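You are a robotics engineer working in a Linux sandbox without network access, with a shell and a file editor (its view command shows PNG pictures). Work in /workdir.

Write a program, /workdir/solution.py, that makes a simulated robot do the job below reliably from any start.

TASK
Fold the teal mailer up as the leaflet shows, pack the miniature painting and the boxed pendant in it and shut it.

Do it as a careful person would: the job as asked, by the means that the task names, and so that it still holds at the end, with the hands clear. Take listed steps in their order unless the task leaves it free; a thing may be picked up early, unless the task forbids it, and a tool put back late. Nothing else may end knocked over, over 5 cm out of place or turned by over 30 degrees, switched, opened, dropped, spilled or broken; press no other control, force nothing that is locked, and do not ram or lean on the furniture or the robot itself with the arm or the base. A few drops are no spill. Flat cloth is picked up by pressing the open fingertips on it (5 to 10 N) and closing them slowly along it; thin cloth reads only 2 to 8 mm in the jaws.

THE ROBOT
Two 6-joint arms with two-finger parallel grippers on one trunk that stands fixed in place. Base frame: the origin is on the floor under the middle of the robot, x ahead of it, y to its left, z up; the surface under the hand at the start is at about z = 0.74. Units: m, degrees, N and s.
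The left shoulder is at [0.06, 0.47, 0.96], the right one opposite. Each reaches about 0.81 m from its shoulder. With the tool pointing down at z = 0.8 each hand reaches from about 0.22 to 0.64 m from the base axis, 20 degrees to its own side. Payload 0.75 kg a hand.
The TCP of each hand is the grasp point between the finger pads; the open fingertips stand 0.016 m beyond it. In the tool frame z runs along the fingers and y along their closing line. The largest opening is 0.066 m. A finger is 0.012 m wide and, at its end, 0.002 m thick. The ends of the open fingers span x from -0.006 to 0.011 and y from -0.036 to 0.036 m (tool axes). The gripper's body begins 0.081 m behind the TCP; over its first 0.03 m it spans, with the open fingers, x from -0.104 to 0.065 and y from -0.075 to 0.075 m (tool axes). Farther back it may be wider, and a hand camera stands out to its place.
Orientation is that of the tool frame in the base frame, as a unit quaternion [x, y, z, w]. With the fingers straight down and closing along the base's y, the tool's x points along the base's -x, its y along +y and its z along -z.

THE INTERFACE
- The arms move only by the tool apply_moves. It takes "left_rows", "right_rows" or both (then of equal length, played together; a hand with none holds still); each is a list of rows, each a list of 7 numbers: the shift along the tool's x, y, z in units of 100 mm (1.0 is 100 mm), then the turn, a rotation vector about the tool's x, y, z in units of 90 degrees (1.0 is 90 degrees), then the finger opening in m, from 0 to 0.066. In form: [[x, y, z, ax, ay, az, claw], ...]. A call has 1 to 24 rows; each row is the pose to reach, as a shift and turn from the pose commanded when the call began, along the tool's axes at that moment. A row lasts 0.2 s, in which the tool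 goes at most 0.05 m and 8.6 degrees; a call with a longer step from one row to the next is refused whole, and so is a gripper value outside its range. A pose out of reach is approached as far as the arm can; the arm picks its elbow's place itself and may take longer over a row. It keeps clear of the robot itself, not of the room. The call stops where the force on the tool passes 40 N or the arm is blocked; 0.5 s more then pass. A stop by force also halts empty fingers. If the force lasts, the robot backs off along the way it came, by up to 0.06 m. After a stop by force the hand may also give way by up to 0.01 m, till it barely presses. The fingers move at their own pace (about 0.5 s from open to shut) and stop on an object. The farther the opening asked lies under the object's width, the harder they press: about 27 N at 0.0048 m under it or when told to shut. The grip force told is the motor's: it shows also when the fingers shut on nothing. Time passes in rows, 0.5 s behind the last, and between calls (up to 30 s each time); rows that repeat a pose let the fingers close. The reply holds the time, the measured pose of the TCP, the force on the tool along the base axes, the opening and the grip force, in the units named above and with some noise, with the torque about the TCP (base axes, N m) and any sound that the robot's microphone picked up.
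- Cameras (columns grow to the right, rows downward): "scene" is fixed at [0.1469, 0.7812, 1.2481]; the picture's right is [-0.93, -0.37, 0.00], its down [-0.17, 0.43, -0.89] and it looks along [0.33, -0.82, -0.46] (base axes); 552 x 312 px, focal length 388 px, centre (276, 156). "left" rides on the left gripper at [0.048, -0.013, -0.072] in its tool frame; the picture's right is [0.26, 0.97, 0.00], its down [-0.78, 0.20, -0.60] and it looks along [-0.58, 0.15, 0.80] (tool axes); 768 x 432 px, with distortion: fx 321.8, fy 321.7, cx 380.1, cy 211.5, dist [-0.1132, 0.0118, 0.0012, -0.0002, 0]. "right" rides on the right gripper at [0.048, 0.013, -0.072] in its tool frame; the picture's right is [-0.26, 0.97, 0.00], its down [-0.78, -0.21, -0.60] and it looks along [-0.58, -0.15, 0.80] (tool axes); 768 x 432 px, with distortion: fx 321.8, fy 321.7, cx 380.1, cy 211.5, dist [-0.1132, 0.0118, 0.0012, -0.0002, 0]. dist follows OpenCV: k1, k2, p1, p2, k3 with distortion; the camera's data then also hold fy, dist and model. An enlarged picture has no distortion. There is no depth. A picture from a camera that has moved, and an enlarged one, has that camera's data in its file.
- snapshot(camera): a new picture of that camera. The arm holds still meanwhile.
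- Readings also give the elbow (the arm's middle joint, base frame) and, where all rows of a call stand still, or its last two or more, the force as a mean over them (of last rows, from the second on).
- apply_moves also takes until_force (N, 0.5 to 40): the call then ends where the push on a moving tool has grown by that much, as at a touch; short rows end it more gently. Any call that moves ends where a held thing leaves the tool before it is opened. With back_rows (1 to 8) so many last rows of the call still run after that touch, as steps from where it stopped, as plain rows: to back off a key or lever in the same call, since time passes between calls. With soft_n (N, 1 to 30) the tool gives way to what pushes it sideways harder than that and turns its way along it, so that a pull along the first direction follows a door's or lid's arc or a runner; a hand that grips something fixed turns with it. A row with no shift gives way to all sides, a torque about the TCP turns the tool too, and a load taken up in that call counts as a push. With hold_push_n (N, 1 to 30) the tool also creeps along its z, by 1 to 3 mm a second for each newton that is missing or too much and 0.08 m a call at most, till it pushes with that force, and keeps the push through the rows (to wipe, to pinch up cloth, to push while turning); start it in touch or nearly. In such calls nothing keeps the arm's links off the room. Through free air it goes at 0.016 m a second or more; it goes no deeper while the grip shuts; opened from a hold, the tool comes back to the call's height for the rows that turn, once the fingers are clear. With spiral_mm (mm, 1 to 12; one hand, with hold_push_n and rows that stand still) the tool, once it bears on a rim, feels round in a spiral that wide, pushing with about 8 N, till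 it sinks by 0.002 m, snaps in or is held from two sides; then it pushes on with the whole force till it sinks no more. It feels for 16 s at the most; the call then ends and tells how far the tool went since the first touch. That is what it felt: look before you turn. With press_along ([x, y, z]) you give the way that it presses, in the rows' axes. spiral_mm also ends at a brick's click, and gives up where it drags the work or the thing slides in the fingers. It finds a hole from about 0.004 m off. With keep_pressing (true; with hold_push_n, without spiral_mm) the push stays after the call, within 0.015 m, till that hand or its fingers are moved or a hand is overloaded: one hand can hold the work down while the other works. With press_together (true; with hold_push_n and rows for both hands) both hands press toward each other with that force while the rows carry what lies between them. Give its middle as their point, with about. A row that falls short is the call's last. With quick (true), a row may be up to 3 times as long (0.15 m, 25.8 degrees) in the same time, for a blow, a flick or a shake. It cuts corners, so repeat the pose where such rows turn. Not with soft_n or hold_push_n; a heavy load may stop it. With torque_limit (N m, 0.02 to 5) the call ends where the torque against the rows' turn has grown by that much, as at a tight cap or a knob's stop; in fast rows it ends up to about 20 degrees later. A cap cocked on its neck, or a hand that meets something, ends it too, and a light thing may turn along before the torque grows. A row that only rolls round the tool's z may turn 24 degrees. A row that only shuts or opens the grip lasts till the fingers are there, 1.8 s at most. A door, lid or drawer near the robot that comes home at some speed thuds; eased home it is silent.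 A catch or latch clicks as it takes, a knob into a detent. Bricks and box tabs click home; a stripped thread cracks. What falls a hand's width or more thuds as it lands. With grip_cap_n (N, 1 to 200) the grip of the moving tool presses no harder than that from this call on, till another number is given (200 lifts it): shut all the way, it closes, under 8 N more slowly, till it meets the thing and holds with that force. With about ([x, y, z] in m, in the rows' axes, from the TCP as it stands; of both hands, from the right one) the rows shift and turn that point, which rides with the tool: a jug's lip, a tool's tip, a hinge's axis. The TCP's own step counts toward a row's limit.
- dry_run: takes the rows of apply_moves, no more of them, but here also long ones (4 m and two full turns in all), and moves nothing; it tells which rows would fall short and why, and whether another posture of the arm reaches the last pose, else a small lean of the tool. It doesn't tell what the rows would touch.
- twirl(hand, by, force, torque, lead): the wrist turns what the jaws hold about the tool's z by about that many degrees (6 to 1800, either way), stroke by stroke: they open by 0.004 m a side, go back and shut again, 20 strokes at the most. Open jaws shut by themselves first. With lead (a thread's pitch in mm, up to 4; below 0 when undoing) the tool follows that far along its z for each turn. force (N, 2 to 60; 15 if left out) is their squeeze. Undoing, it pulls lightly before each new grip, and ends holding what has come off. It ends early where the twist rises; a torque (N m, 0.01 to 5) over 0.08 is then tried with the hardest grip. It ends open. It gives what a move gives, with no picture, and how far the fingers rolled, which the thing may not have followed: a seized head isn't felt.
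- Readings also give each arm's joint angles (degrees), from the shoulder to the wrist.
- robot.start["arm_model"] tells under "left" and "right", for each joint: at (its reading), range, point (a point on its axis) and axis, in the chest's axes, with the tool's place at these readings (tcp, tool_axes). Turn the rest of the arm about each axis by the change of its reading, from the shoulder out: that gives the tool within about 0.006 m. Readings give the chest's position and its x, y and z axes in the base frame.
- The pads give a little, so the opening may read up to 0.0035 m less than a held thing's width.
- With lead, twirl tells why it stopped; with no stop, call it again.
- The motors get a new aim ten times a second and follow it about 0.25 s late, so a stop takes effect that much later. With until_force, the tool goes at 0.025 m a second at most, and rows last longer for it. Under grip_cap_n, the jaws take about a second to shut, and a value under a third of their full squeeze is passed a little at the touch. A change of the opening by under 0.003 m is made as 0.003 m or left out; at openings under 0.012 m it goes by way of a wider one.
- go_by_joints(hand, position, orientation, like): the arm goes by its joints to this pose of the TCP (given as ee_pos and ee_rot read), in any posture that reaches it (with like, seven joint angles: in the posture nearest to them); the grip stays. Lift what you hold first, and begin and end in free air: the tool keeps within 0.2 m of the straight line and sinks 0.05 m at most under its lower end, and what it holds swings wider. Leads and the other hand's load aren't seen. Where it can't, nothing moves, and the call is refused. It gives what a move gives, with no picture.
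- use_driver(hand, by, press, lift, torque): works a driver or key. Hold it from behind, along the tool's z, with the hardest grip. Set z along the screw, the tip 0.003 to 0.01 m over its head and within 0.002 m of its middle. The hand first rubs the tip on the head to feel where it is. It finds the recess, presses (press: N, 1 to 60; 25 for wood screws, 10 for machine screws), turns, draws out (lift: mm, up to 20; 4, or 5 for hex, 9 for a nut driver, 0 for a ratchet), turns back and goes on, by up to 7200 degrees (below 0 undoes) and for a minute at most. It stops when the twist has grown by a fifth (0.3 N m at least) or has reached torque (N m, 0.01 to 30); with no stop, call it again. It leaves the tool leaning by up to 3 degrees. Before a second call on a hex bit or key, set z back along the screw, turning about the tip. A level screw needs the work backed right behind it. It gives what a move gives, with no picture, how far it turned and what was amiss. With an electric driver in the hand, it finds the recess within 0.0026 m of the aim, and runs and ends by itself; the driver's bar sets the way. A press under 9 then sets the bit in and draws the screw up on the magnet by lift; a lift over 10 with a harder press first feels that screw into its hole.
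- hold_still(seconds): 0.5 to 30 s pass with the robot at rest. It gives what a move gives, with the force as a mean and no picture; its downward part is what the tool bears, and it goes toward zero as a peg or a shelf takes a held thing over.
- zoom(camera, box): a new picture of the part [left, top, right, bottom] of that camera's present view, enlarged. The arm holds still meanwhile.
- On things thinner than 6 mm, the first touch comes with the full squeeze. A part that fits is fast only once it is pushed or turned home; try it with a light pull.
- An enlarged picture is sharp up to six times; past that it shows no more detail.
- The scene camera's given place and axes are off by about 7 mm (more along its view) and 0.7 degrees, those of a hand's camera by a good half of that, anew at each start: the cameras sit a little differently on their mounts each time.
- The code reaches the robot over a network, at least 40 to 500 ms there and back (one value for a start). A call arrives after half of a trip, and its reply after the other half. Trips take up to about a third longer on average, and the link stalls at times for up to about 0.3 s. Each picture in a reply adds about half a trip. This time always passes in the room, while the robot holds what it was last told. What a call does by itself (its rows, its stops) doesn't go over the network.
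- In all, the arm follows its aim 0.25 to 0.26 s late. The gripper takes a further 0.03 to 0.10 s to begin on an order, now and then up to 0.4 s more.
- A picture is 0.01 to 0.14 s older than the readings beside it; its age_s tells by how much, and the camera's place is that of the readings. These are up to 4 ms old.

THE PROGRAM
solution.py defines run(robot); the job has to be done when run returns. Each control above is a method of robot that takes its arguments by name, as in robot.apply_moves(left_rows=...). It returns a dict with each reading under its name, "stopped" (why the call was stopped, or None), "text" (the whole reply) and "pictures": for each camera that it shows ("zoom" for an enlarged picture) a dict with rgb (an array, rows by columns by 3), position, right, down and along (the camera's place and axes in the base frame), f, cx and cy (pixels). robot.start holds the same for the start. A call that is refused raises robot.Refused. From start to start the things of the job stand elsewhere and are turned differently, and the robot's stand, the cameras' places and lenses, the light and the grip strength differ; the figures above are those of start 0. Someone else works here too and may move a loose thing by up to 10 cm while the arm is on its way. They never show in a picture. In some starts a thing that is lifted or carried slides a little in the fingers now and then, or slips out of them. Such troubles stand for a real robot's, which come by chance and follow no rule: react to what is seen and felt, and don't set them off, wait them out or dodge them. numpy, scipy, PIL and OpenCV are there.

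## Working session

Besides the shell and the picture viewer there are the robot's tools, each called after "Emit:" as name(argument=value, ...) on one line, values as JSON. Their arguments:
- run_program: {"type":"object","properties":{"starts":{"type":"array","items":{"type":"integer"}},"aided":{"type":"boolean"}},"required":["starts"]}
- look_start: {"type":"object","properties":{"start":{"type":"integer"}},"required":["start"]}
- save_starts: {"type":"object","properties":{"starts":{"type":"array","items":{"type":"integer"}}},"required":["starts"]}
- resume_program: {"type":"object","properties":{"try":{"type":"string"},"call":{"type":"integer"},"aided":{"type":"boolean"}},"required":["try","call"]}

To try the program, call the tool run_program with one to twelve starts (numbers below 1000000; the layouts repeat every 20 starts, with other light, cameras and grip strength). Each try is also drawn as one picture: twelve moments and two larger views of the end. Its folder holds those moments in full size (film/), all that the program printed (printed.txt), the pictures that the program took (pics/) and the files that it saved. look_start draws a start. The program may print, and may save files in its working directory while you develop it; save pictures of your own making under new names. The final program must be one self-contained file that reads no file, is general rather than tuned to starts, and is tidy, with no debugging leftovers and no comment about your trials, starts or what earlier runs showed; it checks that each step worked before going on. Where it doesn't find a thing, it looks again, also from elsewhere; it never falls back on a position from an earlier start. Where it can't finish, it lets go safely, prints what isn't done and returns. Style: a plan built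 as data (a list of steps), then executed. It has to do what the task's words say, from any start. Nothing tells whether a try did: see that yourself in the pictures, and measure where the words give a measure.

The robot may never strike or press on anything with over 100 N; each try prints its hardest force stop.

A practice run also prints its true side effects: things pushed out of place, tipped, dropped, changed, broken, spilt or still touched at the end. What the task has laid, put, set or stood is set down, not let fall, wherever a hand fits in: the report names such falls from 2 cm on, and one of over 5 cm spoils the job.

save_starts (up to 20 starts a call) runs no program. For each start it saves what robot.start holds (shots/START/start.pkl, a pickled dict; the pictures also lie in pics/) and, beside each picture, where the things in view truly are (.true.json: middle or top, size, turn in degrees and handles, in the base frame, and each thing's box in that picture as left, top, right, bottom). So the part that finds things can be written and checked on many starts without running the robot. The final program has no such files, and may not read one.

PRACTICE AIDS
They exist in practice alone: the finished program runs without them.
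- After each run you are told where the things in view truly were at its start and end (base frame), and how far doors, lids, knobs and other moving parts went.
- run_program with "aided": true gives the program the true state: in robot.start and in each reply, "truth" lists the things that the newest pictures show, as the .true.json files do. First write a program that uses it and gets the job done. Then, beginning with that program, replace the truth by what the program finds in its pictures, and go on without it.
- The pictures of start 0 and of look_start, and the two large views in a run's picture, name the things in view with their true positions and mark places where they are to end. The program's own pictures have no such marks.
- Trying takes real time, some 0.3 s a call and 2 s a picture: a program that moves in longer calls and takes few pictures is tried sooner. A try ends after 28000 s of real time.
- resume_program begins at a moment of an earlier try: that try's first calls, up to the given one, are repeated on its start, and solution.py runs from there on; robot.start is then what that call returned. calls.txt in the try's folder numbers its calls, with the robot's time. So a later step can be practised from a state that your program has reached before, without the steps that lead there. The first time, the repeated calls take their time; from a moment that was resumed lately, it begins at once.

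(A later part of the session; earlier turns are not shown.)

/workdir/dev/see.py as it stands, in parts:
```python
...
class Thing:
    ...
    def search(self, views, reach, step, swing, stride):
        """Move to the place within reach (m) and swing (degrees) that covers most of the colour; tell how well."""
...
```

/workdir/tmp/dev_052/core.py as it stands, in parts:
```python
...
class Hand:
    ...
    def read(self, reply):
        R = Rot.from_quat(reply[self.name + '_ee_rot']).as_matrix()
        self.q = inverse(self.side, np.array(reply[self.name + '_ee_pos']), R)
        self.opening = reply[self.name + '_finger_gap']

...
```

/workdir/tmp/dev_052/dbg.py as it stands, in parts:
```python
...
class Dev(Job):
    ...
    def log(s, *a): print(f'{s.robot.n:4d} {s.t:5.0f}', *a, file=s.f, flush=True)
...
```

```bash
cd /workdir; for r in runs/052_start*; do python3 - $r <<'E'
import re,sys,numpy as np
r=sys.argv[1]; L=open(r+'/log.txt').read().split('\n')
o=np.array([[float(x) for x in re.search(r'off \[([^\]]*)\]',l)[1].split()] for l in L if 'LOOK True' in l and 'off [' in l])
print(r[5:], [l for l in L if 'STEP 1 ' in l][0][-16:], np.median(o,0).round(1), o.std(0).round(1), [l for l in L if ' CAL ' in l][-1].split('[array')[1][:120].replace('array','').replace('  ',' '))
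E
done; cat dev/see.py
```

```text
052_start12 1 [339 -51 -74]  [-6.9 -1.5 -0.6] [0.5 0.6 0.4] ([ 0.3, 0.1, -0.5, -2.1, 1.4, -2. ]), ([-0.3, 0.3, 0. , 0.2, 3.4, -2.9])]
052_start15 x1 [371 2 -114]  [ 2.7 -1.8  0.1] [1.2 0.8 0.3] ([-0.8, 0.1, -0. , 2.6, -0.4, 3.8]), ([ 0.8, 0.1, 0.4, -2.8, -1.1, 1.9])]
052_start16  [339 -44 -128]  [-1.7  5.3  0.9] [1.  0.8 0.3] ([ 1.1, 0.1, 0.1, -0.6, 2.9, -3.2]), ([ 1. , -0. , -0. , -0.1, -1.5, -2.1])]
052_start18 [396 -177 -100]  [-3.3  0.   0.2] [0.4 0.7 0.3] ([ 0.7, 0. , -0.2, -1.6, 2.6, -1.2]), ([-0.2, -0.2, 0.2, 1.2, 0.3, 3.5])]
052_start19  [341 -128 -63]  [ 0.1 -1.2 -0.2] [1.2 0.7 0.3] ([ 0.6, -0.1, -0. , -2.7, -1.1, -0.7]), ([-1.1, -0.1, 0.4, 3. , 0.9, -3.2])]
052_start22  [333 111 -152]  [-0.7 -0.6  0. ] [0.4 0.4 0.2] ([ 0.6, -0.2, 0.4, -2. , 0.1, -2.8]), ([ 0.1, 0. , 0. , -0. , -0.1, -1.7])]
052_start23 x1 [352 11 -60]  [ 2.8 -0.8  0. ] [0.4 0.7 0.3] ([ 0.4, -0.2, -0.2, -2.2, -0.7, -0.4]), ([-0.3, 0.3, -0.8, 0.6, 0.9, -3.1])]
052_start25  [317 -62 -113]  [ 3.5  0.8 -0.1] [0.5 0.7 0.2] ([ 0.8, 0.2, -0.2, -3.1, -1. , -2.6]), ([-1. , -0.1, 0.1, 2.9, -1.1, -0.5])]
052_start28 x1 [364 39 -42]  [-0.5  3.5  0.1] [0.7 0.6 0.3] ([-1.3, 0.2, -0.2, 4.3, 0.4, 0.8]), ([-0.1, -0.1, 0.7, 0.8, -1.1, 0.1])]
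052_start30 x1 [296 -8 -97]  [7.8 1.1 0.3] [1.  0.9 0.3] ([ 0.1, -0. , -0.1, 0.4, -2. , -1.5]), ([ 0.4, 0.2, -0. , -1. , -2.6, -0.8])]
052_start37 1 [462 160 -57]  [ 3.8 -2.7 -0.2] [0.7 0.6 0.3] ([-0.9, 0.2, -0.4, 0.9, -1.5, 1.3]), ([-0.6, -0.2, -0.3, 0.9, 0.5, -4.5])]
052_start7 1 [408 14 -128]  [-4.1  2.3  0.1] [1.1 0.8 0.2] ([ 0.1, -0.1, 0.2, -0. , 2.1, 2.3]), ([-0.7, -0.2, -0.1, 3.3, 1.2, -0.9])]


def rectangle(x0, x1, y0, y1):
    return [(x0, y0), (x1, y0), (x1, y1), (x0, y1)]


def mailer_parts():
    """name: (parent, a point of the hinge, its axis, outline), in mm on the flat blank; x to its right, y to its lid."""
    tuck = [(72.4, 209.1), (72.4, 238), (70, 251), (63, 259), (52, 263)]
    parts = {'base': (None, None, None, rectangle(-89.1, 89.1, -52.2, 52.4)),
             'front wall': ('base', (0, -51.4), (-1, 0), rectangle(-85.8, 85.8, -110.4, -50.6)),
             'back wall': ('base', (0, 51.6), (1, 0), rectangle(-85.8, 85.8, 50.8, 111.2)),
             'lid': ('back wall', (0, 110.4), (1, 0), rectangle(-78, 78, 109.6, 210.7)),
             'tuck flap': ('lid', (0, 209.9), (1, 0), tuck + [(-x, y) for x, y in tuck[::-1]])}
    ear = [(84.2, 54.3), (130, 54.3), (132.6, 57.5), (132.6, 93), (106.5, 107), (84.2, 108.5)]
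    for side, word in HAND_OF.items():
        for name, parent, x, outline in (
                ('front ear', 'front wall', 85, [(x, -y) for x, y in ear]),
                ('back ear', 'back wall', 85, ear),
                ('outer wall', 'base', 88.3, rectangle(87.5, 148, -53, 53)),
                ('wall top', f'{word} outer wall', 147.2, rectangle(146.4, 155, -49, 49)),
                ('inner wall', f'{word} wall top', 154.2, [(153.4, -48.7), (211.1, -46), (211.1, 46), (153.4, 48.7)]),
                ('lid wing', 'lid', 77.2, [(76.4, 112), (90, 115), (100, 121.6), (110, 131.5), (120, 144.5),
                                           (126.9, 155), (126.9, 185.5), (76.4, 204.3)])):
            parts[f'{word} {name}'] = (parent, (side * x, 0), (0, -side), [(side * x, y) for x, y in outline])
    return parts


def teal(r, g, b):
    return (g - r > 0.1 * (g + r) + 10) & (b < 1.3 * g) & (g < 1.4 * b), g - r


def purple(r, g, b):
    """The painting's colour, and the glare between patches of it."""
    mask = (b - g > 0.08 * (b + g) + 5) & (r > 0.95 * g) & (b > 1.08 * r)
    amid = cv2.blur(np.float32(mask), (81, 81)) > 0.08
    return mask | amid & (np.minimum(r, b) > 0.9 * g) & (g > 110), b - g + (r - g) / 2


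def pink(r, g, b):
    return (b - g > 0.02 * (b + g) + 3) & (r > 1.12 * g) & (r >= b), b - g


def disc(size):
    return cv2.getStructuringElement(cv2.MORPH_ELLIPSE, (size, size))


def unit(v):
    return v / np.maximum(np.linalg.norm(v, axis=-1, keepdims=True), 1e-12)


def sample(image, uv, outside=0):
    flat = np.clip(uv.reshape(-1, 2), -9, 9999).astype(np.float32)
    out = [cv2.remap(image, part[None], None, cv2.INTER_LINEAR, borderValue=outside)[0]
           for part in np.split(flat, range(30000, len(flat), 30000)) if len(part)]
    return np.concatenate(out or [np.zeros(0)]).reshape(uv.shape[:-1])


class View:
    """A picture and where it was taken from."""

    def __init__(self, picture, trim, hand=None):
        self.picture, self.trim, self.side = picture, trim, hand.side if hand else 0
        self.q = hand.q if hand else None
        self.f = picture['f']
        self.slip = np.zeros(6)     # this picture's own shift and turn, beyond the trim
        self.rgb = cv2.GaussianBlur(np.asarray(picture['rgb'], np.float32), (0, 0), 0.7).transpose(2, 0, 1)
        r, g, b = self.rgb
        grey = ((abs(r - g) < 0.06 * (r + g) + 7) & (abs(g - b) < 0.08 * (g + b) + 7) & (r - b < 0.07 * (r + b) + 4)
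                & (g < 125))
        self.machine = cv2.dilate(cv2.morphologyEx(grey.astype(np.uint8), cv2.MORPH_OPEN, disc(9)), disc(5)) > 0
        self.maps = {}
        self.settle()

    def settle(self, slip=None):
        """Work out the camera's place and axes, and how they change with its trim and slip."""
        if slip is not None:
            self.slip[:] = slip
        place = np.array(self.picture['position'], float)
        axes = Rot.from_matrix(np.array([self.picture[k] for k in ('right', 'down', 'along')]).T).as_matrix()
        R, self.motion = np.eye(3), np.zeros((6, 18))
        if self.side:
            (p0, R0), (p, R, points, joints) = forward(self.side, self.q), chain(self.side, self.q, self.trim)
            place, axes = p + R @ R0.T @ (place - p0), R @ R0.T @ axes
            self.motion[:, :6] = np.c_[np.cross(joints, place - points), joints].T
            self.motion[:, 6:12] = np.eye(6)
            self.motion[:3, 9:12] = np.cross(np.eye(3), place - points[0]).T
        self.motion[:3, 12:15] = self.motion[3:, 15:] = R
        self.place = place + R @ self.trim[12:15] + self.slip[:3]
        self.axes = rotation(self.slip[3:]) @ rotation(R @ self.trim[15:]) @ axes

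    def pixels(self, points):
        x, y, z = np.moveaxis((points - self.place) @ self.axes, -1, 0)
        x, y = x / np.maximum(z, 1e-3), y / np.maximum(z, 1e-3)
        k1, k2, p1, p2, k3 = self.picture.get('dist', np.zeros(5))
        r2 = np.minimum(x * x + y * y, 4)
        k = 1 + r2 * (k1 + r2 * (k2 + r2 * k3))
        x, y = x * k + 2 * p1 * x * y + p2 * (r2 + 2 * x * x), y * k + p1 * (r2 + 2 * y * y) + 2 * p2 * x * y
        return np.stack([self.f * x + self.picture['cx'] - 0.5,
                         self.picture.get('fy', self.f) * y + self.picture['cy'] - 0.5], -1)

    def shows(self, colour):
        """Per pixel: 1 in this colour, -1 not, 0 where something may hide it; and the colour's slopes."""
        if colour not in self.maps:
            mask, level = colour(*self.rgb)
            hidden = self.machine
            if colour is not teal:
                mask = cv2.morphologyEx(mask.astype(np.uint8), cv2.MORPH_CLOSE, disc(9)) > 0
                if not self.side:
                    hidden = hidden | (cv2.dilate(np.uint8(teal(*self.rgb)[0]), disc(5)) > 0)
            self.maps[colour] = (np.where(mask, 1, np.where(hidden, 0, -1)).astype(np.float32),
                                 *(cv2.Sobel(level, cv2.CV_32F, *d) / 8 for d in ((1, 0), (0, 1))))
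        return self.maps[colour]


class Thing:
    """Convex plates hinged to one another, standing on the table. State: x, y, yaw and each hinge's angle."""

    def __init__(self, name, colour, thickness, parts, cut=False):
        self.name, self.colour, self.parts, self.names = name, colour, parts, list(parts)
        self.thickness, self.floor = thickness / 1000, TABLE
        self.state = np.zeros(2 + len(parts))
        self.lying = 0      # the part that lies flat on the table
        outlines = [cv2.convexHull(np.float32(part[3]))[:, 0].astype(float) / 1000 for part in parts.values()]

        def inside(p, outline):
            return cv2.pointPolygonTest(np.float32(outline * 1000), tuple(p * 1000), False) > 0

        self.moves = np.eye(len(parts), dtype=bool)     # [part, hinge]: whether that hinge carries that part
        self.planes, rims, face = [], [], []
        for i, (outline, (parent, *_)) in enumerate(zip(outlines, parts.values())):
            if parent:
                self.moves[i] |= self.moves[self.names.index(parent)]
            planes = [(0, 0, 1, self.thickness, 1), (0, 0, -1, 0, 1)]
            for a, b in zip(outline, np.roll(outline, -1, 0)):
                d, n = unit(b - a), max(1, round(np.linalg.norm(b - a) / (0.005 if cut else 0.002)))
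                crease = any(inside((a + b) / 2, other) for other in outlines if other is not outline)
                planes.append((d[1], -d[0], 0, d[1] * a[0] - d[0] * a[1], crease or not cut))
                rims += [(i, *(a + (b - a) * (k + 0.5) / n), z, *d, 0) for k in range(n) for z in (0, self.thickness)]
            self.planes.append(np.array(planes, float))
            step = 0.016 if cut else 0.008
            grid = np.mgrid[-0.3:0.3:step, -0.3:0.3:step].reshape(2, -1).T + step / 2
            grid = grid[(grid @ self.planes[i][2:, :2].T < self.planes[i][2:, 3]).all(1)]
            face += [(i, *p, z) for p in grid for z in ((self.thickness,) if cut else (0, self.thickness))]
        self.rims, self.face = np.array(rims), np.array(face)

    @property
    def centre(self):
        return np.array([*self.state[:2], self.floor])

    @property
    def yaw(self):
        return np.degrees(self.state[2])

    def __getitem__(self, name):
        return np.degrees(self.state[2 + self.names.index(name)])

    def bend(self, hinges, deg):
        self.state[[2 + self.names.index(name) for name in hinges]] = np.radians(deg)

    def point(self, name, x, y):
        """Where this point (mm on the flat blank) of that part's underside is."""
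        return self.placed(np.array([[self.names.index(name), x / 1000, y / 1000, 0]]))[0]

    def frames(self):
        """Each part's axes and origin, and a point and the direction of its hinge (of the first: the upright)."""
        R, t, point, axis = [rot_z(self.state[2])], [self.centre], [self.centre], [np.array([0, 0, 1.0])]
        for (parent, pivot, way, _), angle in zip(list(self.parts.values())[1:], self.state[3:]):
            k, pivot, way = self.names.index(parent), np.array([*np.divide(pivot, 1000), self.thickness / 2]), np.array([*way, 0.0])
            point.append(t[k] + R[k] @ pivot)
            axis.append(R[k] @ way)
            R.append(R[k] @ rotation(way * angle))
            t.append(point[-1] - R[-1] @ pivot)
        R, t, point, axis = map(np.array, (R, t, point, axis))
        if self.lying:
            back, pivot = R[0] @ R[self.lying].T, point[self.lying].copy()
            R, t = back @ R, (t - pivot) @ back.T + pivot
            point[1:], axis[1:] = (point[1:] - pivot) @ back.T + pivot, axis[1:] @ back.T
        return R, t, point, axis

    def placed(self, rows, frames=None):
        R, t, *_ = frames or self.frames()
        part = rows[:, 0].astype(int)
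        return np.einsum('nij,nj->ni', R[part], rows[:, 1:4]) + t[part]

    def cast(self, origin, rays, frames):
        """How far each ray goes till it meets the thing, and whether it meets its colour there."""
        far, coloured = np.full(len(rays), 9.0), np.zeros(len(rays), bool)
        for planes, R, t in zip(self.planes, *frames[:2]):
            normals = planes[:, :3] @ R.T
            toward = normals @ rays.T
            reach = (planes[:, 3] - 5e-5 - normals @ (origin - t))[:, None] / (toward + 1e-12)
            entries = np.where(toward < 0, reach, -np.inf)
            entry = entries.max(0)
            hit = (entry > 0) & (entry < far) & (entry < np.where(toward < 0, np.inf, reach).min(0))
            far[hit], coloured[hit] = entry[hit], planes[entries[:, hit].argmax(0), 4] > 0
        return far, coloured

    def match(self, view, radius, only=None, overlaps=True):
        """For the edges that this view should show: their parts, how many pixels off each is found (nan: not
        found), how that changes with the state and with the camera, and how uncertain it is."""
        frames, (shown, slope_u, slope_v) = self.frames(), view.shows(self.colour)
        rims = self.rims if only is None else self.rims[only[self.rims[:, 0].astype(int)]]
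        points = self.placed(rims, frames)
        keep = sample(abs(shown), view.pixels(points)) > (0.5 if radius < 8 else -1)
        rims, points = rims[keep], points[keep]
        part, rays = rims[:, 0].astype(int), unit(points - view.place)
        far = np.linalg.norm(points - view.place, axis=1)
        out = unit(np.cross(rays, np.einsum('nij,nj->ni', frames[0][part], rims[:, 4:])))
        probes = rays + out * np.array([0, -2.5, -0.8, 0.8, 2.5])[:, None, None] / view.f
        met, coloured = (a.reshape(5, -1) for a in self.cast(view.place, probes.reshape(-1, 3), frames))
        border = (coloured[1] == coloured[2]) & (coloured[2] != coloured[3]) & (coloured[3] == coloured[4])
        overlap = coloured[1] & coloured[4] & (abs(met[2] - met[3]) > 0.012) & (overlaps and radius < 8)
        keep = (met[0] > far - 0.001) & (border | overlap) & (far > 0.03)
        part, points, far, overlap, out = (a[keep] for a in (part, points, far, overlap, out * np.where(coloured[1], 1, -1)[:, None]))

        uv = view.pixels(points)
        way = view.pixels(points + out * far[:, None] / view.f) - uv
        steps = np.arange(-radius - 3, radius + 4)
        line = uv[:, None] + way[:, None] * steps[:, None]
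        seen, gu, gv = (sample(image, line) for image in (shown, slope_u, slope_v))
        fall = -(gu * way[:, :1] + gv * way[:, 1:])
        fall[overlap] = abs(fall[overlap])
        before, peak, after = fall[:, 2:-4], fall[:, 3:-3], fall[:, 4:-2]
        sides = np.where(overlap[:, None], np.minimum(seen[:, :-6], seen[:, 6:]) > 0, (seen[:, 1:-5] > 0) & (seen[:, 5:-1] < -0.3))
        found = ((peak >= before) & (peak > after) & (peak > 3) & sides
                 & (peak > 0.75 * np.hypot(gu, gv)[:, 3:-3] * np.linalg.norm(way, axis=1)[:, None]))
        offsets = steps[3:-3] + 0.5 * (before - after) / np.minimum(before - 2 * peak + after, -1e-6)
        nearest = np.where(found, abs(offsets), np.inf).argmin(1)
        offset = np.where(found.any(1), offsets[np.arange(len(uv)), nearest], np.nan)
        keep = found.any(1) | (abs(seen[:, radius:radius + 7]).min(1) > 0.01) & (abs(seen[:, radius:radius + 7]).mean(1) > 0.7)

        pull = out * view.f / far[:, None]
        moves = self.moves[part] - 1.0 * (self.moves[self.lying] & ~self.moves[0])
        by_turns = np.einsum('ni,nki->nk', pull, np.cross(frames[3], points[:, None] - frames[2])) * moves
        by_camera = -np.c_[pull, np.cross(points - view.place, pull)]
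        noise = np.hypot(0.5 + 0.6 * overlap, 0.0005 * view.f / far)
        return [a[keep] for a in (part, offset, np.c_[pull[:, :2], by_turns], by_camera, noise)]

    def evidence(self, views, only=None, radius=3, overlaps=False):
        """How many border points are found where they should be, and how many are looked for."""
        matches = [self.match(view, radius, only, overlaps) for view in views]
        return sum((abs(m[1]) < radius - 2 + 1.5 * m[4]).sum() for m in matches), sum(len(m[1]) for m in matches)

    def search(self, views, reach, step, swing, stride):
        """Move to the place within reach (m) and swing (degrees) that covers most of the colour; tell how well."""
        points = self.placed(self.face) - self.centre
        shifts = np.mgrid[-reach:reach + 1e-6:step, -reach:reach + 1e-6:step, 0:1].reshape(3, -1).T
        turns = np.arange(-swing, swing + 1e-6, stride)
        scores = np.array([sum(sample(view.shows(self.colour)[0],
                                      view.pixels(self.centre + shifts[:, None] + points @ yawed(a).T)).mean(1)
                               for view in views) for a in turns])
        scores -= 0.004 * ((shifts ** 2).sum(1) / reach ** 2 + (turns[:, None] / max(swing, 1)) ** 2)
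        a, k = np.unravel_index(scores.argmax(), scores.shape)
        self.state[:3] += [*shifts[k, :2], np.radians(turns[a])]
        return scores.max()

    def carried(self, hinges):
        return self.moves[:, [self.names.index(name) for name in hinges]].any(1)

    def scan(self, views, hinges, options, only):
        """Give these hinges those of the angles that the pictures bear out best; in doubt, what they have."""
        scores, expected = [], [self[name] for name in hinges]
        for angles in options:
            self.bend(hinges, angles)
            good, tried = self.evidence(views, only, 4, overlaps=True)
            scores.append(good - 0.4 * tried - 0.05 * np.abs(np.subtract(angles, expected)).mean())
        self.bend(hinges, options[np.argmax(scores)])

    def fit(self, views, spread, radii, slip=(0.0006, 0.15), trims=(), only=None):
        """Fit the state (known to within spread) and these camera trims to the borders; tell the state's spread."""
        n = len(self.state)
        blocks = [self.state, *(trim for trim, _ in trims), *(view.slip for view in views)]
        means = np.r_[self.state, np.zeros(18 * len(trims) + 6 * len(views))]
        prior = np.r_[spread, *(s for _, s in trims), np.tile(np.repeat([slip[0], np.radians(slip[1])], 3), len(views))] ** -2.0
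        for radius in radii:
            rows = []
            for i, view in enumerate(views):
                _, offset, by_state, by_camera, noise = self.match(view, radius, only)
                J = np.zeros((len(offset), len(means)))
                J[:, :n] = by_state
                for k, (trim, _) in enumerate(trims):
                    if trim is view.trim:
                        J[:, n + 18 * k:][:, :18] = by_camera @ view.motion
                J[:, len(means) - 6 * len(views) + 6 * i:][:, :6] = by_camera
                rows.append(np.c_[offset, noise, J][np.isfinite(offset)])
            rows = np.concatenate(rows)
            offset, noise, J, change = rows[:, 0], rows[:, 1], rows[:, 2:], np.zeros(len(means))
            for tolerance in (radius, radius / 2, radius / 4, radius / 6, radius / 6):
                weight = 1 / (1 + ((offset - J @ change) / np.maximum(tolerance, noise)) ** 2) ** 2 / (2 * noise) ** 2
                information = J.T @ (J * weight[:, None]) + np.diag(prior)
                change = np.linalg.solve(information, J.T @ (weight * offset) + prior * (means - np.concatenate(blocks)))
            for block, part in zip(blocks, np.split(change, np.cumsum([len(b) for b in blocks]))):
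                block += part
            for view in views:
                view.settle()
        return np.sqrt(np.diag(np.linalg.inv(information))[:n])


class Item(Thing):
    """A small flat box, to be gripped across its width."""

    def __init__(self, name, colour, width, length, height):
        outline = rectangle(-width / 2, width / 2, -length / 2, length / 2)
        super().__init__(name, colour, height, {'body': (None, None, None, outline)})
        self.width, self.radius = width / 1000, np.hypot(width, length) / 2000
        self.symmetry = 90 if width == length else 180
```

```bash
cd /workdir; cat > tmp/t21.py <<'E'
import re,sys,glob
pat=sys.argv[1]; runs=sum([sorted(glob.glob(f'runs/{p}*')) for p in sys.argv[2:]],[])
for r in runs:
    L=open(r+'/log.txt').read().split('\n')
    for i,l in enumerate(L):
        if 'ACT' in l and pat in l:
            prev=[x for x in L[:i] if 'STEP' in x][-1]
            j=i+1; mv=[]
            while j<len(L) and not re.search('ACT|STEP',L[j]): mv.append(L[j]); j+=1
            k=[n for n,x in enumerate(mv) if re.search(r'\[\s*200\.\s+-?0\.\s+110',x)]
            if not k: continue
            side='l' if 'left' in l else 'r'
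            f=lambda x: re.sub(r'\s+',' ',re.sub(r' g\d+( f\[[^\]]*\])? \[[^\]]*\]','',x.split('mv')[-1]))[2:]
            print(r[5:].replace('_start',':'), side, re.search(r'fw=\d+',prev)[0], (re.search(side+r'fe=-?\d+',prev) or ['-'])[0], '|', f(mv[k[0]+2]), '|', f(mv[k[0]+3])[14:], '|', f(mv[k[0]+4])[14:])
E
python3 tmp/t21.py 'front ear' 052 051 | cut -c1-200
```

```text
052:12 r fw=85 rfe=-7 |  [120. -70. 15.] e[-0.8 0.3 1.3]  | .] e[ 0.5 -0.6 0.2] fw=87 rfe=73 | .] e[-1.5 -4.3 -0.8] fw=77 rfe=159
052:12 l fw=77 lfe=-7 |  [120. -72. 12.] e[ 0.1 0.2 -0.5] lfe=-5 | .] e[ 0.3 -0.1 0.5] fw=88 lfe=73 | .] e[-0.8 -4.2 -0.7] fw=77 lfe=159
052:15 r fw=86 rfe=-9 |  [120. -70. 15.] e[-0.6 -0.7 0.6]  | .] e[1. 0.7 0.9] rfe=73 | .] e[-1.7 -3.1 1. ] fw=78 rfe=156
052:15 l fw=78 lfe=-9 |  [120. -71. 13.] e[14.9 10.7 -3.3] fw=75 lfe=-2 | .] e[-14.2 -7.9 4.8] fw=69 lfe=11 | .] e[-15. -16.5 2.9] 
052:15 l fw=78 lfe=-9 |  [122. -68. 11.] e[-1. -0.7 2. ]  | .] e[-0.9 -0.8 0.7] fw=82 lfe=69 | .] e[-1.3 -4.1 -0.4] fw=76 lfe=162
052:16 r fw=84 rfe=-6 |  [120. -70. 15.] e[-2.3 -0.2 1.6]  | .] e[-0.3 -1.1 -0.2] fw=87 rfe=74 | .] e[-0.7 -4.5 -0.5] fw=76 rfe=157
052:16 l fw=76 lfe=-6 |  [120. -72. 12.] e[-0.1 0.3 1.4]  | .] e[1.5 1.3 0.6] fw=87 lfe=69 | .] e[-0.5 -1.6 0.3] fw=76 lfe=156
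052:18 r fw=85 rfe=-7 |  [120. -70. 15.] e[-1.9 1.3 2.3]  | .] e[-1.5 -0.7 -0.2] rfe=75 | .] e[-1.8 -5.9 -0. ] fw=76 rfe=158
052:18 l fw=76 lfe=-7 |  [120. -72. 12.] e[-0. 0.1 4. ] lfe=-5 | .] e[-0.8 0. -2.2] fw=90 lfe=74 | .] e[-3. -3.9 -2.8] fw=76 lfe=162
052:19 r fw=86 rfe=-10 |  [120. -70. 15.] e[ 2.2 -0.8 1.1]  | .] e[-0.1 -0. -0.2] rfe=75 | .] e[-0.9 -3.2 -0.5] fw=78 rfe=156
052:19 l fw=78 lfe=-10 |  [120. -72. 12.] e[-0.5 -1.9 1.2]  | .] e[-0.3 2.1 1.6] fw=87 lfe=74 | .] e[-1.1 -2.7 0.8] fw=77 lfe=157
052:23 r fw=85 rfe=-7 |  [120. -70. 15.] e[-0.7 1.3 1.4]  | .] e[ 0.6 -1.5 0.7] rfe=73 | .] e[-1.6 -6.9 0.3] fw=76 rfe=160
052:23 l fw=76 lfe=-7 |  [120. -72. 12.] e[-0.7 0. 1. ] lfe=-4 | .] e[-0.1 0.4 1.1] fw=87 lfe=74 | .] e[-1.9 -4.1 0.9] fw=76 lfe=160
052:25 r fw=84 - |  [120. -70. 15.] e[1.7 1.4 2.9]  | .] e[-3. -0.4 -0.3] fw=87 rfe=80 | .] e[-4.9 -5.2 -0.6] fw=76 rfe=161
052:25 l fw=76 - |  [120. -72. 12.] e[-0.6 0.1 3.6]  | .] e[-0.8 0.8 -1.6] fw=86 lfe=73 | .] e[-1.6 -1.6 -3.1] fw=76 lfe=158
052:28 r fw=84 - |  [120. -70. 15.] e[ 1.2 -0.9 0.3]  | .] e[ 0.2 -0.7 0.2] fw=87 rfe=74 | .] e[-1.4 -4.3 -0.2] fw=76 rfe=157
052:28 l fw=76 - |  [120. -72. 12.] e[ 0.1 -0.9 1.7]  | .] e[-0.6 -0.7 -0.4] fw=88 lfe=71 | .] e[-2.3 -5. -0.6] fw=75 lfe=161
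052:30 r fw=84 rfe=-7 |  [120. -70. 14.] e[-0.8 -0.2 0.2]  | .] e[-0.6 0.2 -0. ] fw=87 rfe=74 | .] e[-1.1 -2.4 0.1] fw=77 rfe=156
052:30 r fw=84 rfe=-7 |  [120. -70. 13.] e[-0.3 1.8 0.2]  | .] e[-0.8 -0.5 3.3]  | .] e[-0.5 -5.5 0.2] rfe=161
052:30 r fw=84 rfe=-7 |  [120. -71. 12.] e[-1.8 0.2 0.5]  | .] e[-2.1 -0.1 2.1]  | .] e[-1.8 -3.4 -0.7] rfe=159
052:30 l fw=75 lfe=-7 |  [120. -72. 12.] e[ 6.1 2.8 -1.1] fw=78 | .] e[-4.4 -1.4 0.2] fw=89 lfe=79 | .] e[-5.8 -5.3 -0.2] fw=76 lfe=163
052:37 r fw=86 rfe=-12 |  [120. -70. 15.] e[ 0.1 -0.7 1.6] rfe=-10 | .] e[-1.4 0.6 -1.4] rfe=80 | .] e[-1.7 -3.3 -0.1] fw=79 rfe=158
052:37 l fw=79 lfe=-12 |  [120. -71. 13.] e[2.7 5.6 0.4] fw=72 lfe=-27 | .] e[-5.8 -4. 3.3] lfe=-13 | .] e[ -5.2 -10.4 1.2] 
052:37 l fw=79 lfe=-12 |  [122. -67. 12.] e[ 9.2 6.1 -1. ] lfe=-18 | .] e[-10.4 -2.3 4. ] lfe=-13 | .] e[-12. -11.1 2.1] 
052:37 l fw=79 lfe=-12 |  [123. -52. 17.] e[-0.7 1. 1.3]  | .] e[-1.5 -0.8 3.1]  | .] e[-2.4 -5.6 -0.6] 
052:37 l fw=79 lfe=-12 | 43 770 NOTE ['stopped in row 2 (left hand): the force on the tool passed its limit at 40 N (the readings are from after the stop); the commanded pose is now the measured one']
052:37 l fw=79 lfe=-12 |  [120. -71. 13.] e[12.4 7.4 -2.9] fw=72 lfe=-6 | .] e[0.8 4.1 1.6] fw=78 lfe=71 | .] e[-11.3 -9.5 3.4] fw=73 lfe=167
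052:7 r fw=84 rfe=-7 |  [120. -70. 15.] e[-0.3 -0.6 0.5]  | .] e[0.6 0.6 0.9] fw=87 rfe=74 | .] e[-0.5 -3.6 0.9] fw=76 rfe=155
052:7 l fw=76 lfe=-7 |  [120. -72. 12.] e[0.5 1.6 1.8] lfe=-3 | .] e[-1.2 0.3 -0.3] fw=88 lfe=73 | .] e[-0.9 -2.4 -1.4] fw=77 lfe=157
```

```bash
cd /workdir; cat > tmp/t22.py <<'E'
import re,sys,glob
runs=sum([sorted(glob.glob(f'runs/{p}*')) for p in sys.argv[1:]],[])
for r in runs:
    L=open(r+'/log.txt').read().split('\n'); st={}
    for i,l in enumerate(L):
        if 'ACT roll' in l:
            side='l' if 'left' in l else 'r'
            if side in st: continue
            st[side]=1
            prev=[x for x in L[:i] if 'STEP' in x][-1]
            cur={k:int(v) for k,v in re.findall(r'(\w+)=(-?\d+)',prev)}
            out=f"{r[5:].replace('_start',':'):7s}{side} w{cur['fw']}/{cur['bw']} i{cur.get(side+'iw',0):2d} |"
            j=i+1; n=0
            while j<len(L) and not re.search('ACT|STEP|LOOK',L[j]):
                x=L[j]; j+=1
                if ' mv ' not in x: continue
                cur.update({k:int(v) for k,v in re.findall(r'(\w+)=(-?\d+)',x)})
                if not re.search(r'mv  '+side,x): continue
                n+=1
                e=re.search(r'e\[([^\]]*)\]',x)[1].split()
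                if n in(10,11,12,13,14,15,17,19): out+=f" {cur.get(side+'wt',0):2d}/{cur.get(side+'iw',0):3d}({float(e[0]):+.0f}{float(e[2]):+.0f})"
            print(out)
E
python3 tmp/t22.py 052 050
```

```text
052:12 l w85/83 i17 |  5/ 24(-0+0) 11/ 32(-2-0) 17/ 39(-2+1) 47/ 39(-0-3) 76/ 37(+3-6) 76/ 38(+1-2) 94/ 51(+7-4) 94/ 58(+5-1)
052:12 r w88/88 i16 |  5/ 23(-1+0) 11/ 31(-2-0) 20/ 38(-3-1) 46/ 38(-1-4) 86/ 34(+5-9) 86/ 39(+5-7) 98/ 43(+6-4) 98/ 54(+5-1)
052:15 l w86/83 i15 |  7/ 22(+1-2) 13/ 31(+0-2) 27/ 37(-3-2) 58/ 37(+0-6) 78/ 34(+4-6) 75/ 42(+3-3) 93/ 52(+7-6) 93/ 60(+7-3)
052:15 r w88/89 i14 | 10/ 20(-0-0) 14/ 24(-2-1) 22/ 32(-3+0) 53/ 32(-0-3) 86/ 29(+4-7) 86/ 35(+4-5) 98/ 43(+5-3) 98/ 53(+5+0)
052:16 l w85/83 i15 |  8/ 22(-0+0) 11/ 25(-1-0) 18/ 34(-2-0) 47/ 34(-1-3) 80/ 34(+3-6) 90/ 37(+4-5) 90/ 53(+6-3) 90/ 60(+6-1)
052:16 r w89/88 i17 |  5/ 24(-1-1) 12/ 34(-2-1) 19/ 42(-4-0) 48/ 43(-2-5) 78/ 36(+3-8) 90/ 32(+4-6) 98/ 38(+5+0) 98/ 50(+1+4)
052:18 l w85/83 i18 |  5/ 24(-2+0) 11/ 33(-2-1) 15/ 41(-3+1) 44/ 41(-2-4) 75/ 38(+2-7) 85/ 36(+4-6) 90/ 44(+3-1) 90/ 57(+2+2)
052:18 r w88/88 i16 |  5/ 23(+2-1)  5/ 23(+1-1) 13/ 34(-1+0) 49/ 37(-1-5) 83/ 34(+5-7) 83/ 36(+5-4) 98/ 48(+8-3) 98/ 51(+5-1)
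052:19 l w86/83 i17 |  5/ 24(-1+1)  9/ 30(-2+1) 14/ 40(-4+2) 44/ 43(-2-2) 79/ 40(+4-7) 92/ 37(+4-6) 92/ 48(+5-2) 92/ 58(+3+1)
052:19 r w89/88 i18 |  5/ 25(-3-2) 12/ 36(-3-1) 18/ 43(-4-0) 44/ 46(-3-4) 84/ 40(+2-10) 96/ 40(+4-10) 98/ 44(+5-5) 98/ 56(+3-2)
052:23 l w86/83 i18 |  6/ 25(-1+1) 10/ 32(-2+1) 18/ 41(-4+0) 40/ 41(-3-2) 75/ 39(+3-7) 89/ 39(+4-8) 89/ 49(+6-3) 89/ 60(+4+1)
052:23 r w88/88 i18 |  5/ 25(+0+0)  8/ 29(-2+1) 14/ 40(-4+1) 37/ 49(-2-2) 76/ 44(+5-8) 83/ 44(+3-6) 98/ 46(+6-3) 98/ 52(+4+2)
052:25 l w84/83 i16 |  6/ 26(-2+2)  9/ 31(-3+2) 19/ 43(-6+0) 39/ 52(-3-4) 66/ 55(+2-7) 83/ 49(+3-8) 88/ 52(+4-3) 88/ 60(+2+0)
052:25 r w88/88 i19 |  6/ 27(-3+2)  9/ 33(-3+1) 14/ 42(-4+1) 30/ 49(-3-0) 47/ 57(+0-3) 80/ 53(+6-7) 95/ 49(+6-4) 98/ 54(+3+0)
052:28 l w84/83 i16 |  8/ 23(-1+0) 12/ 27(-3-0) 17/ 36(-5+1) 44/ 39(-2-2) 77/ 36(+4-7) 80/ 36(+2-4) 90/ 53(+5-4) 90/ 61(+4-1)
052:28 r w88/88 i16 |  5/ 24(-0+0) 10/ 31(-2+0) 16/ 41(-4+0) 41/ 46(-2-3) 72/ 44(+2-6) 82/ 41(+4-5) 95/ 44(+5-2) 98/ 52(+2+3)
052:30 l w85/83 i16 |  5/ 24(+0-1) 10/ 31(-1-0) 17/ 40(-4-0) 43/ 42(-2-3) 78/ 38(+4-7) 78/ 38(+1-4) 90/ 52(+5-4) 90/ 61(+3-1)
052:30 r w88/88 i18 |  6/ 25(-0+1)  8/ 29(-1+1) 15/ 41(-4+1) 45/ 43(-1-3) 80/ 38(+5-7) 83/ 38(+3-4) 98/ 45(+6-2) 98/ 54(+5+1)
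052:37 l w87/83 i17 |  6/ 26(-2+2) 11/ 34(-4+2) 15/ 45(-5+2) 20/ 77(-3-4) 20/107(+2-7) 17/120(+5-7) 17/130(+7-4) 17/135(+4+0)
052:7  l w85/83 i16 |  5/ 22(-0-2) 11/ 33(-2-1) 22/ 39(-3-1) 62/ 39(-0-6) 77/ 39(+2-6) 77/ 44(+1-4) 93/ 49(+5-4) 93/ 59(+4-2)
052:7  r w88/88 i17 |  6/ 25(-0+0)  9/ 31(-2-0) 14/ 40(-3+1) 38/ 43(-1-2) 69/ 43(+4-6) 84/ 43(+6-6) 97/ 44(+7-3) 97/ 54(+3+1)
050:1  l w85/81 i17 |  5/ 24(-0-0) 11/ 34(-2-0) 20/ 41(-4-0) 59/ 41(-0-6) 71/ 41(+0-5) 71/ 45(+1-2) 86/ 59(+6-4) 86/ 65(+5-2)
050:1  r w91/88 i16 |  5/ 25(-1-1) 14/ 36(-1-3) 24/ 40(-3-2) 49/ 40(-3-5) 80/ 38(+2-7) 94/ 38(+3-10) 98/ 44(+6-5) 98/ 55(+4-2)
050:11 l w84/82 i19 |  6/ 27(-3+0) 12/ 36(-2-1) 15/ 44(-3+0) 48/ 46(-1-4) 73/ 43(+3-6) 71/ 52(+2-3) 88/ 54(+6-4) 88/ 64(+3-2)
050:14 l w85/82 i16 |
050:14 r w89/88 i15 |  5/ 24(-1+0) 10/ 31(-0-0) 20/ 41(-3-1) 41/ 44(-1-3) 75/ 40(+4-6) 83/ 40(+5-6) 98/ 43(+7-3) 98/ 53(+5+0)
050:2  l w85/78 i17 |  5/ 24(-1+0) 11/ 33(-2+1) 17/ 41(-3+1) 44/ 44(-1-3) 72/ 40(+2-5) 74/ 44(+2-3) 71/ 67(+5+0) 71/ 82(+3+3)
050:5  l w85/76 i16 |  5/ 23(-1-1) 11/ 31(-3-1) 22/ 38(-5-1) 49/ 38(-2-4) 70/ 38(+0-4) 63/ 53(-1-1) 65/ 82(+5-4) 65/ 91(+6-1)
```

```bash
cd /workdir; grep -n "right front ear" -A0 runs/052_start30/log.txt | cut -c1-150;  grep "LOOK" runs/052_start30/log.txt | grep "rfe=" | cut -c1-200; grep -h "LOOK" runs/052_start*/log.txt | grep '!!' | sed 's/.*\] //' | grep -o '[a-z]* -\?[0-9]*/-\?[0-9]*!!' | sort | uniq -c | sort -rn | head -40
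```

```text
262: 317   593 ACT fold the right front ear in
--
271: 327   619 ACT fold the right front ear in
--
280: 337   645 ACT fold the right front ear in
--
289: 347   671 STEP 14 fold the right front ear in True x3 [353 3 -88] bw=74 fw=75 lfe=-7 l=5 rbe=93 rfe=96
 327   619 LOOK True ['208/212', '212/246'] [360.5   5.1 -87.5] fw=77 rfe=2 off [7.5 2.1 0.5] rfe 2/92!!
 337   645 LOOK True ['222/225', '198/220'] [360.7   5.2 -87.5] fw=76 rfe=1 off [7.7 2.2 0.5] rfe 1/96!!
 347   671 LOOK True ['216/221', '203/220'] [360.5   4.9 -87.5] fw=75 rfe=90 off [7.5 1.9 0.5] rfe 90/96
      5 lfe 99/89!!
      4 rfe 2/-12!!
      4 lfe 84/93!!
      4 lbe 99/89!!
      4 lbe 100/89!!
      3 rfe 1/-12!!
      3 lfe 99/85!!
      3 lfe 83/93!!
      2 rfe 2/-7!!
      2 lbe 97/86!!
      1 row 80/90!!
      1 row 79/90!!
      1 rfe 81/93!!
      1 rfe 2/92!!
      1 rfe 1/96!!
      1 rfe -1/-12!!
      1 low 79/90!!
      1 low 1/52!!
      1 llw 97/117!!
      1 lfe 9/-13!!
      1 lfe 87/96!!
      1 lfe 84/94!!
      1 lfe 83/94!!
      1 lfe 82/93!!
      1 lfe 30/-13!!
      1 lfe -3/-13!!
      1 lfe -0/-12!!
      1 lbe 97/87!!
      1 lbe 96/87!!
      1 lbe 96/86!!
      1 lbe 105/94!!
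      1 lbe 104/94!!
      1 fw 78/90!!
      1 fw 78/88!!
      1 fw 77/88!!
      1 fw 76/90!!
```

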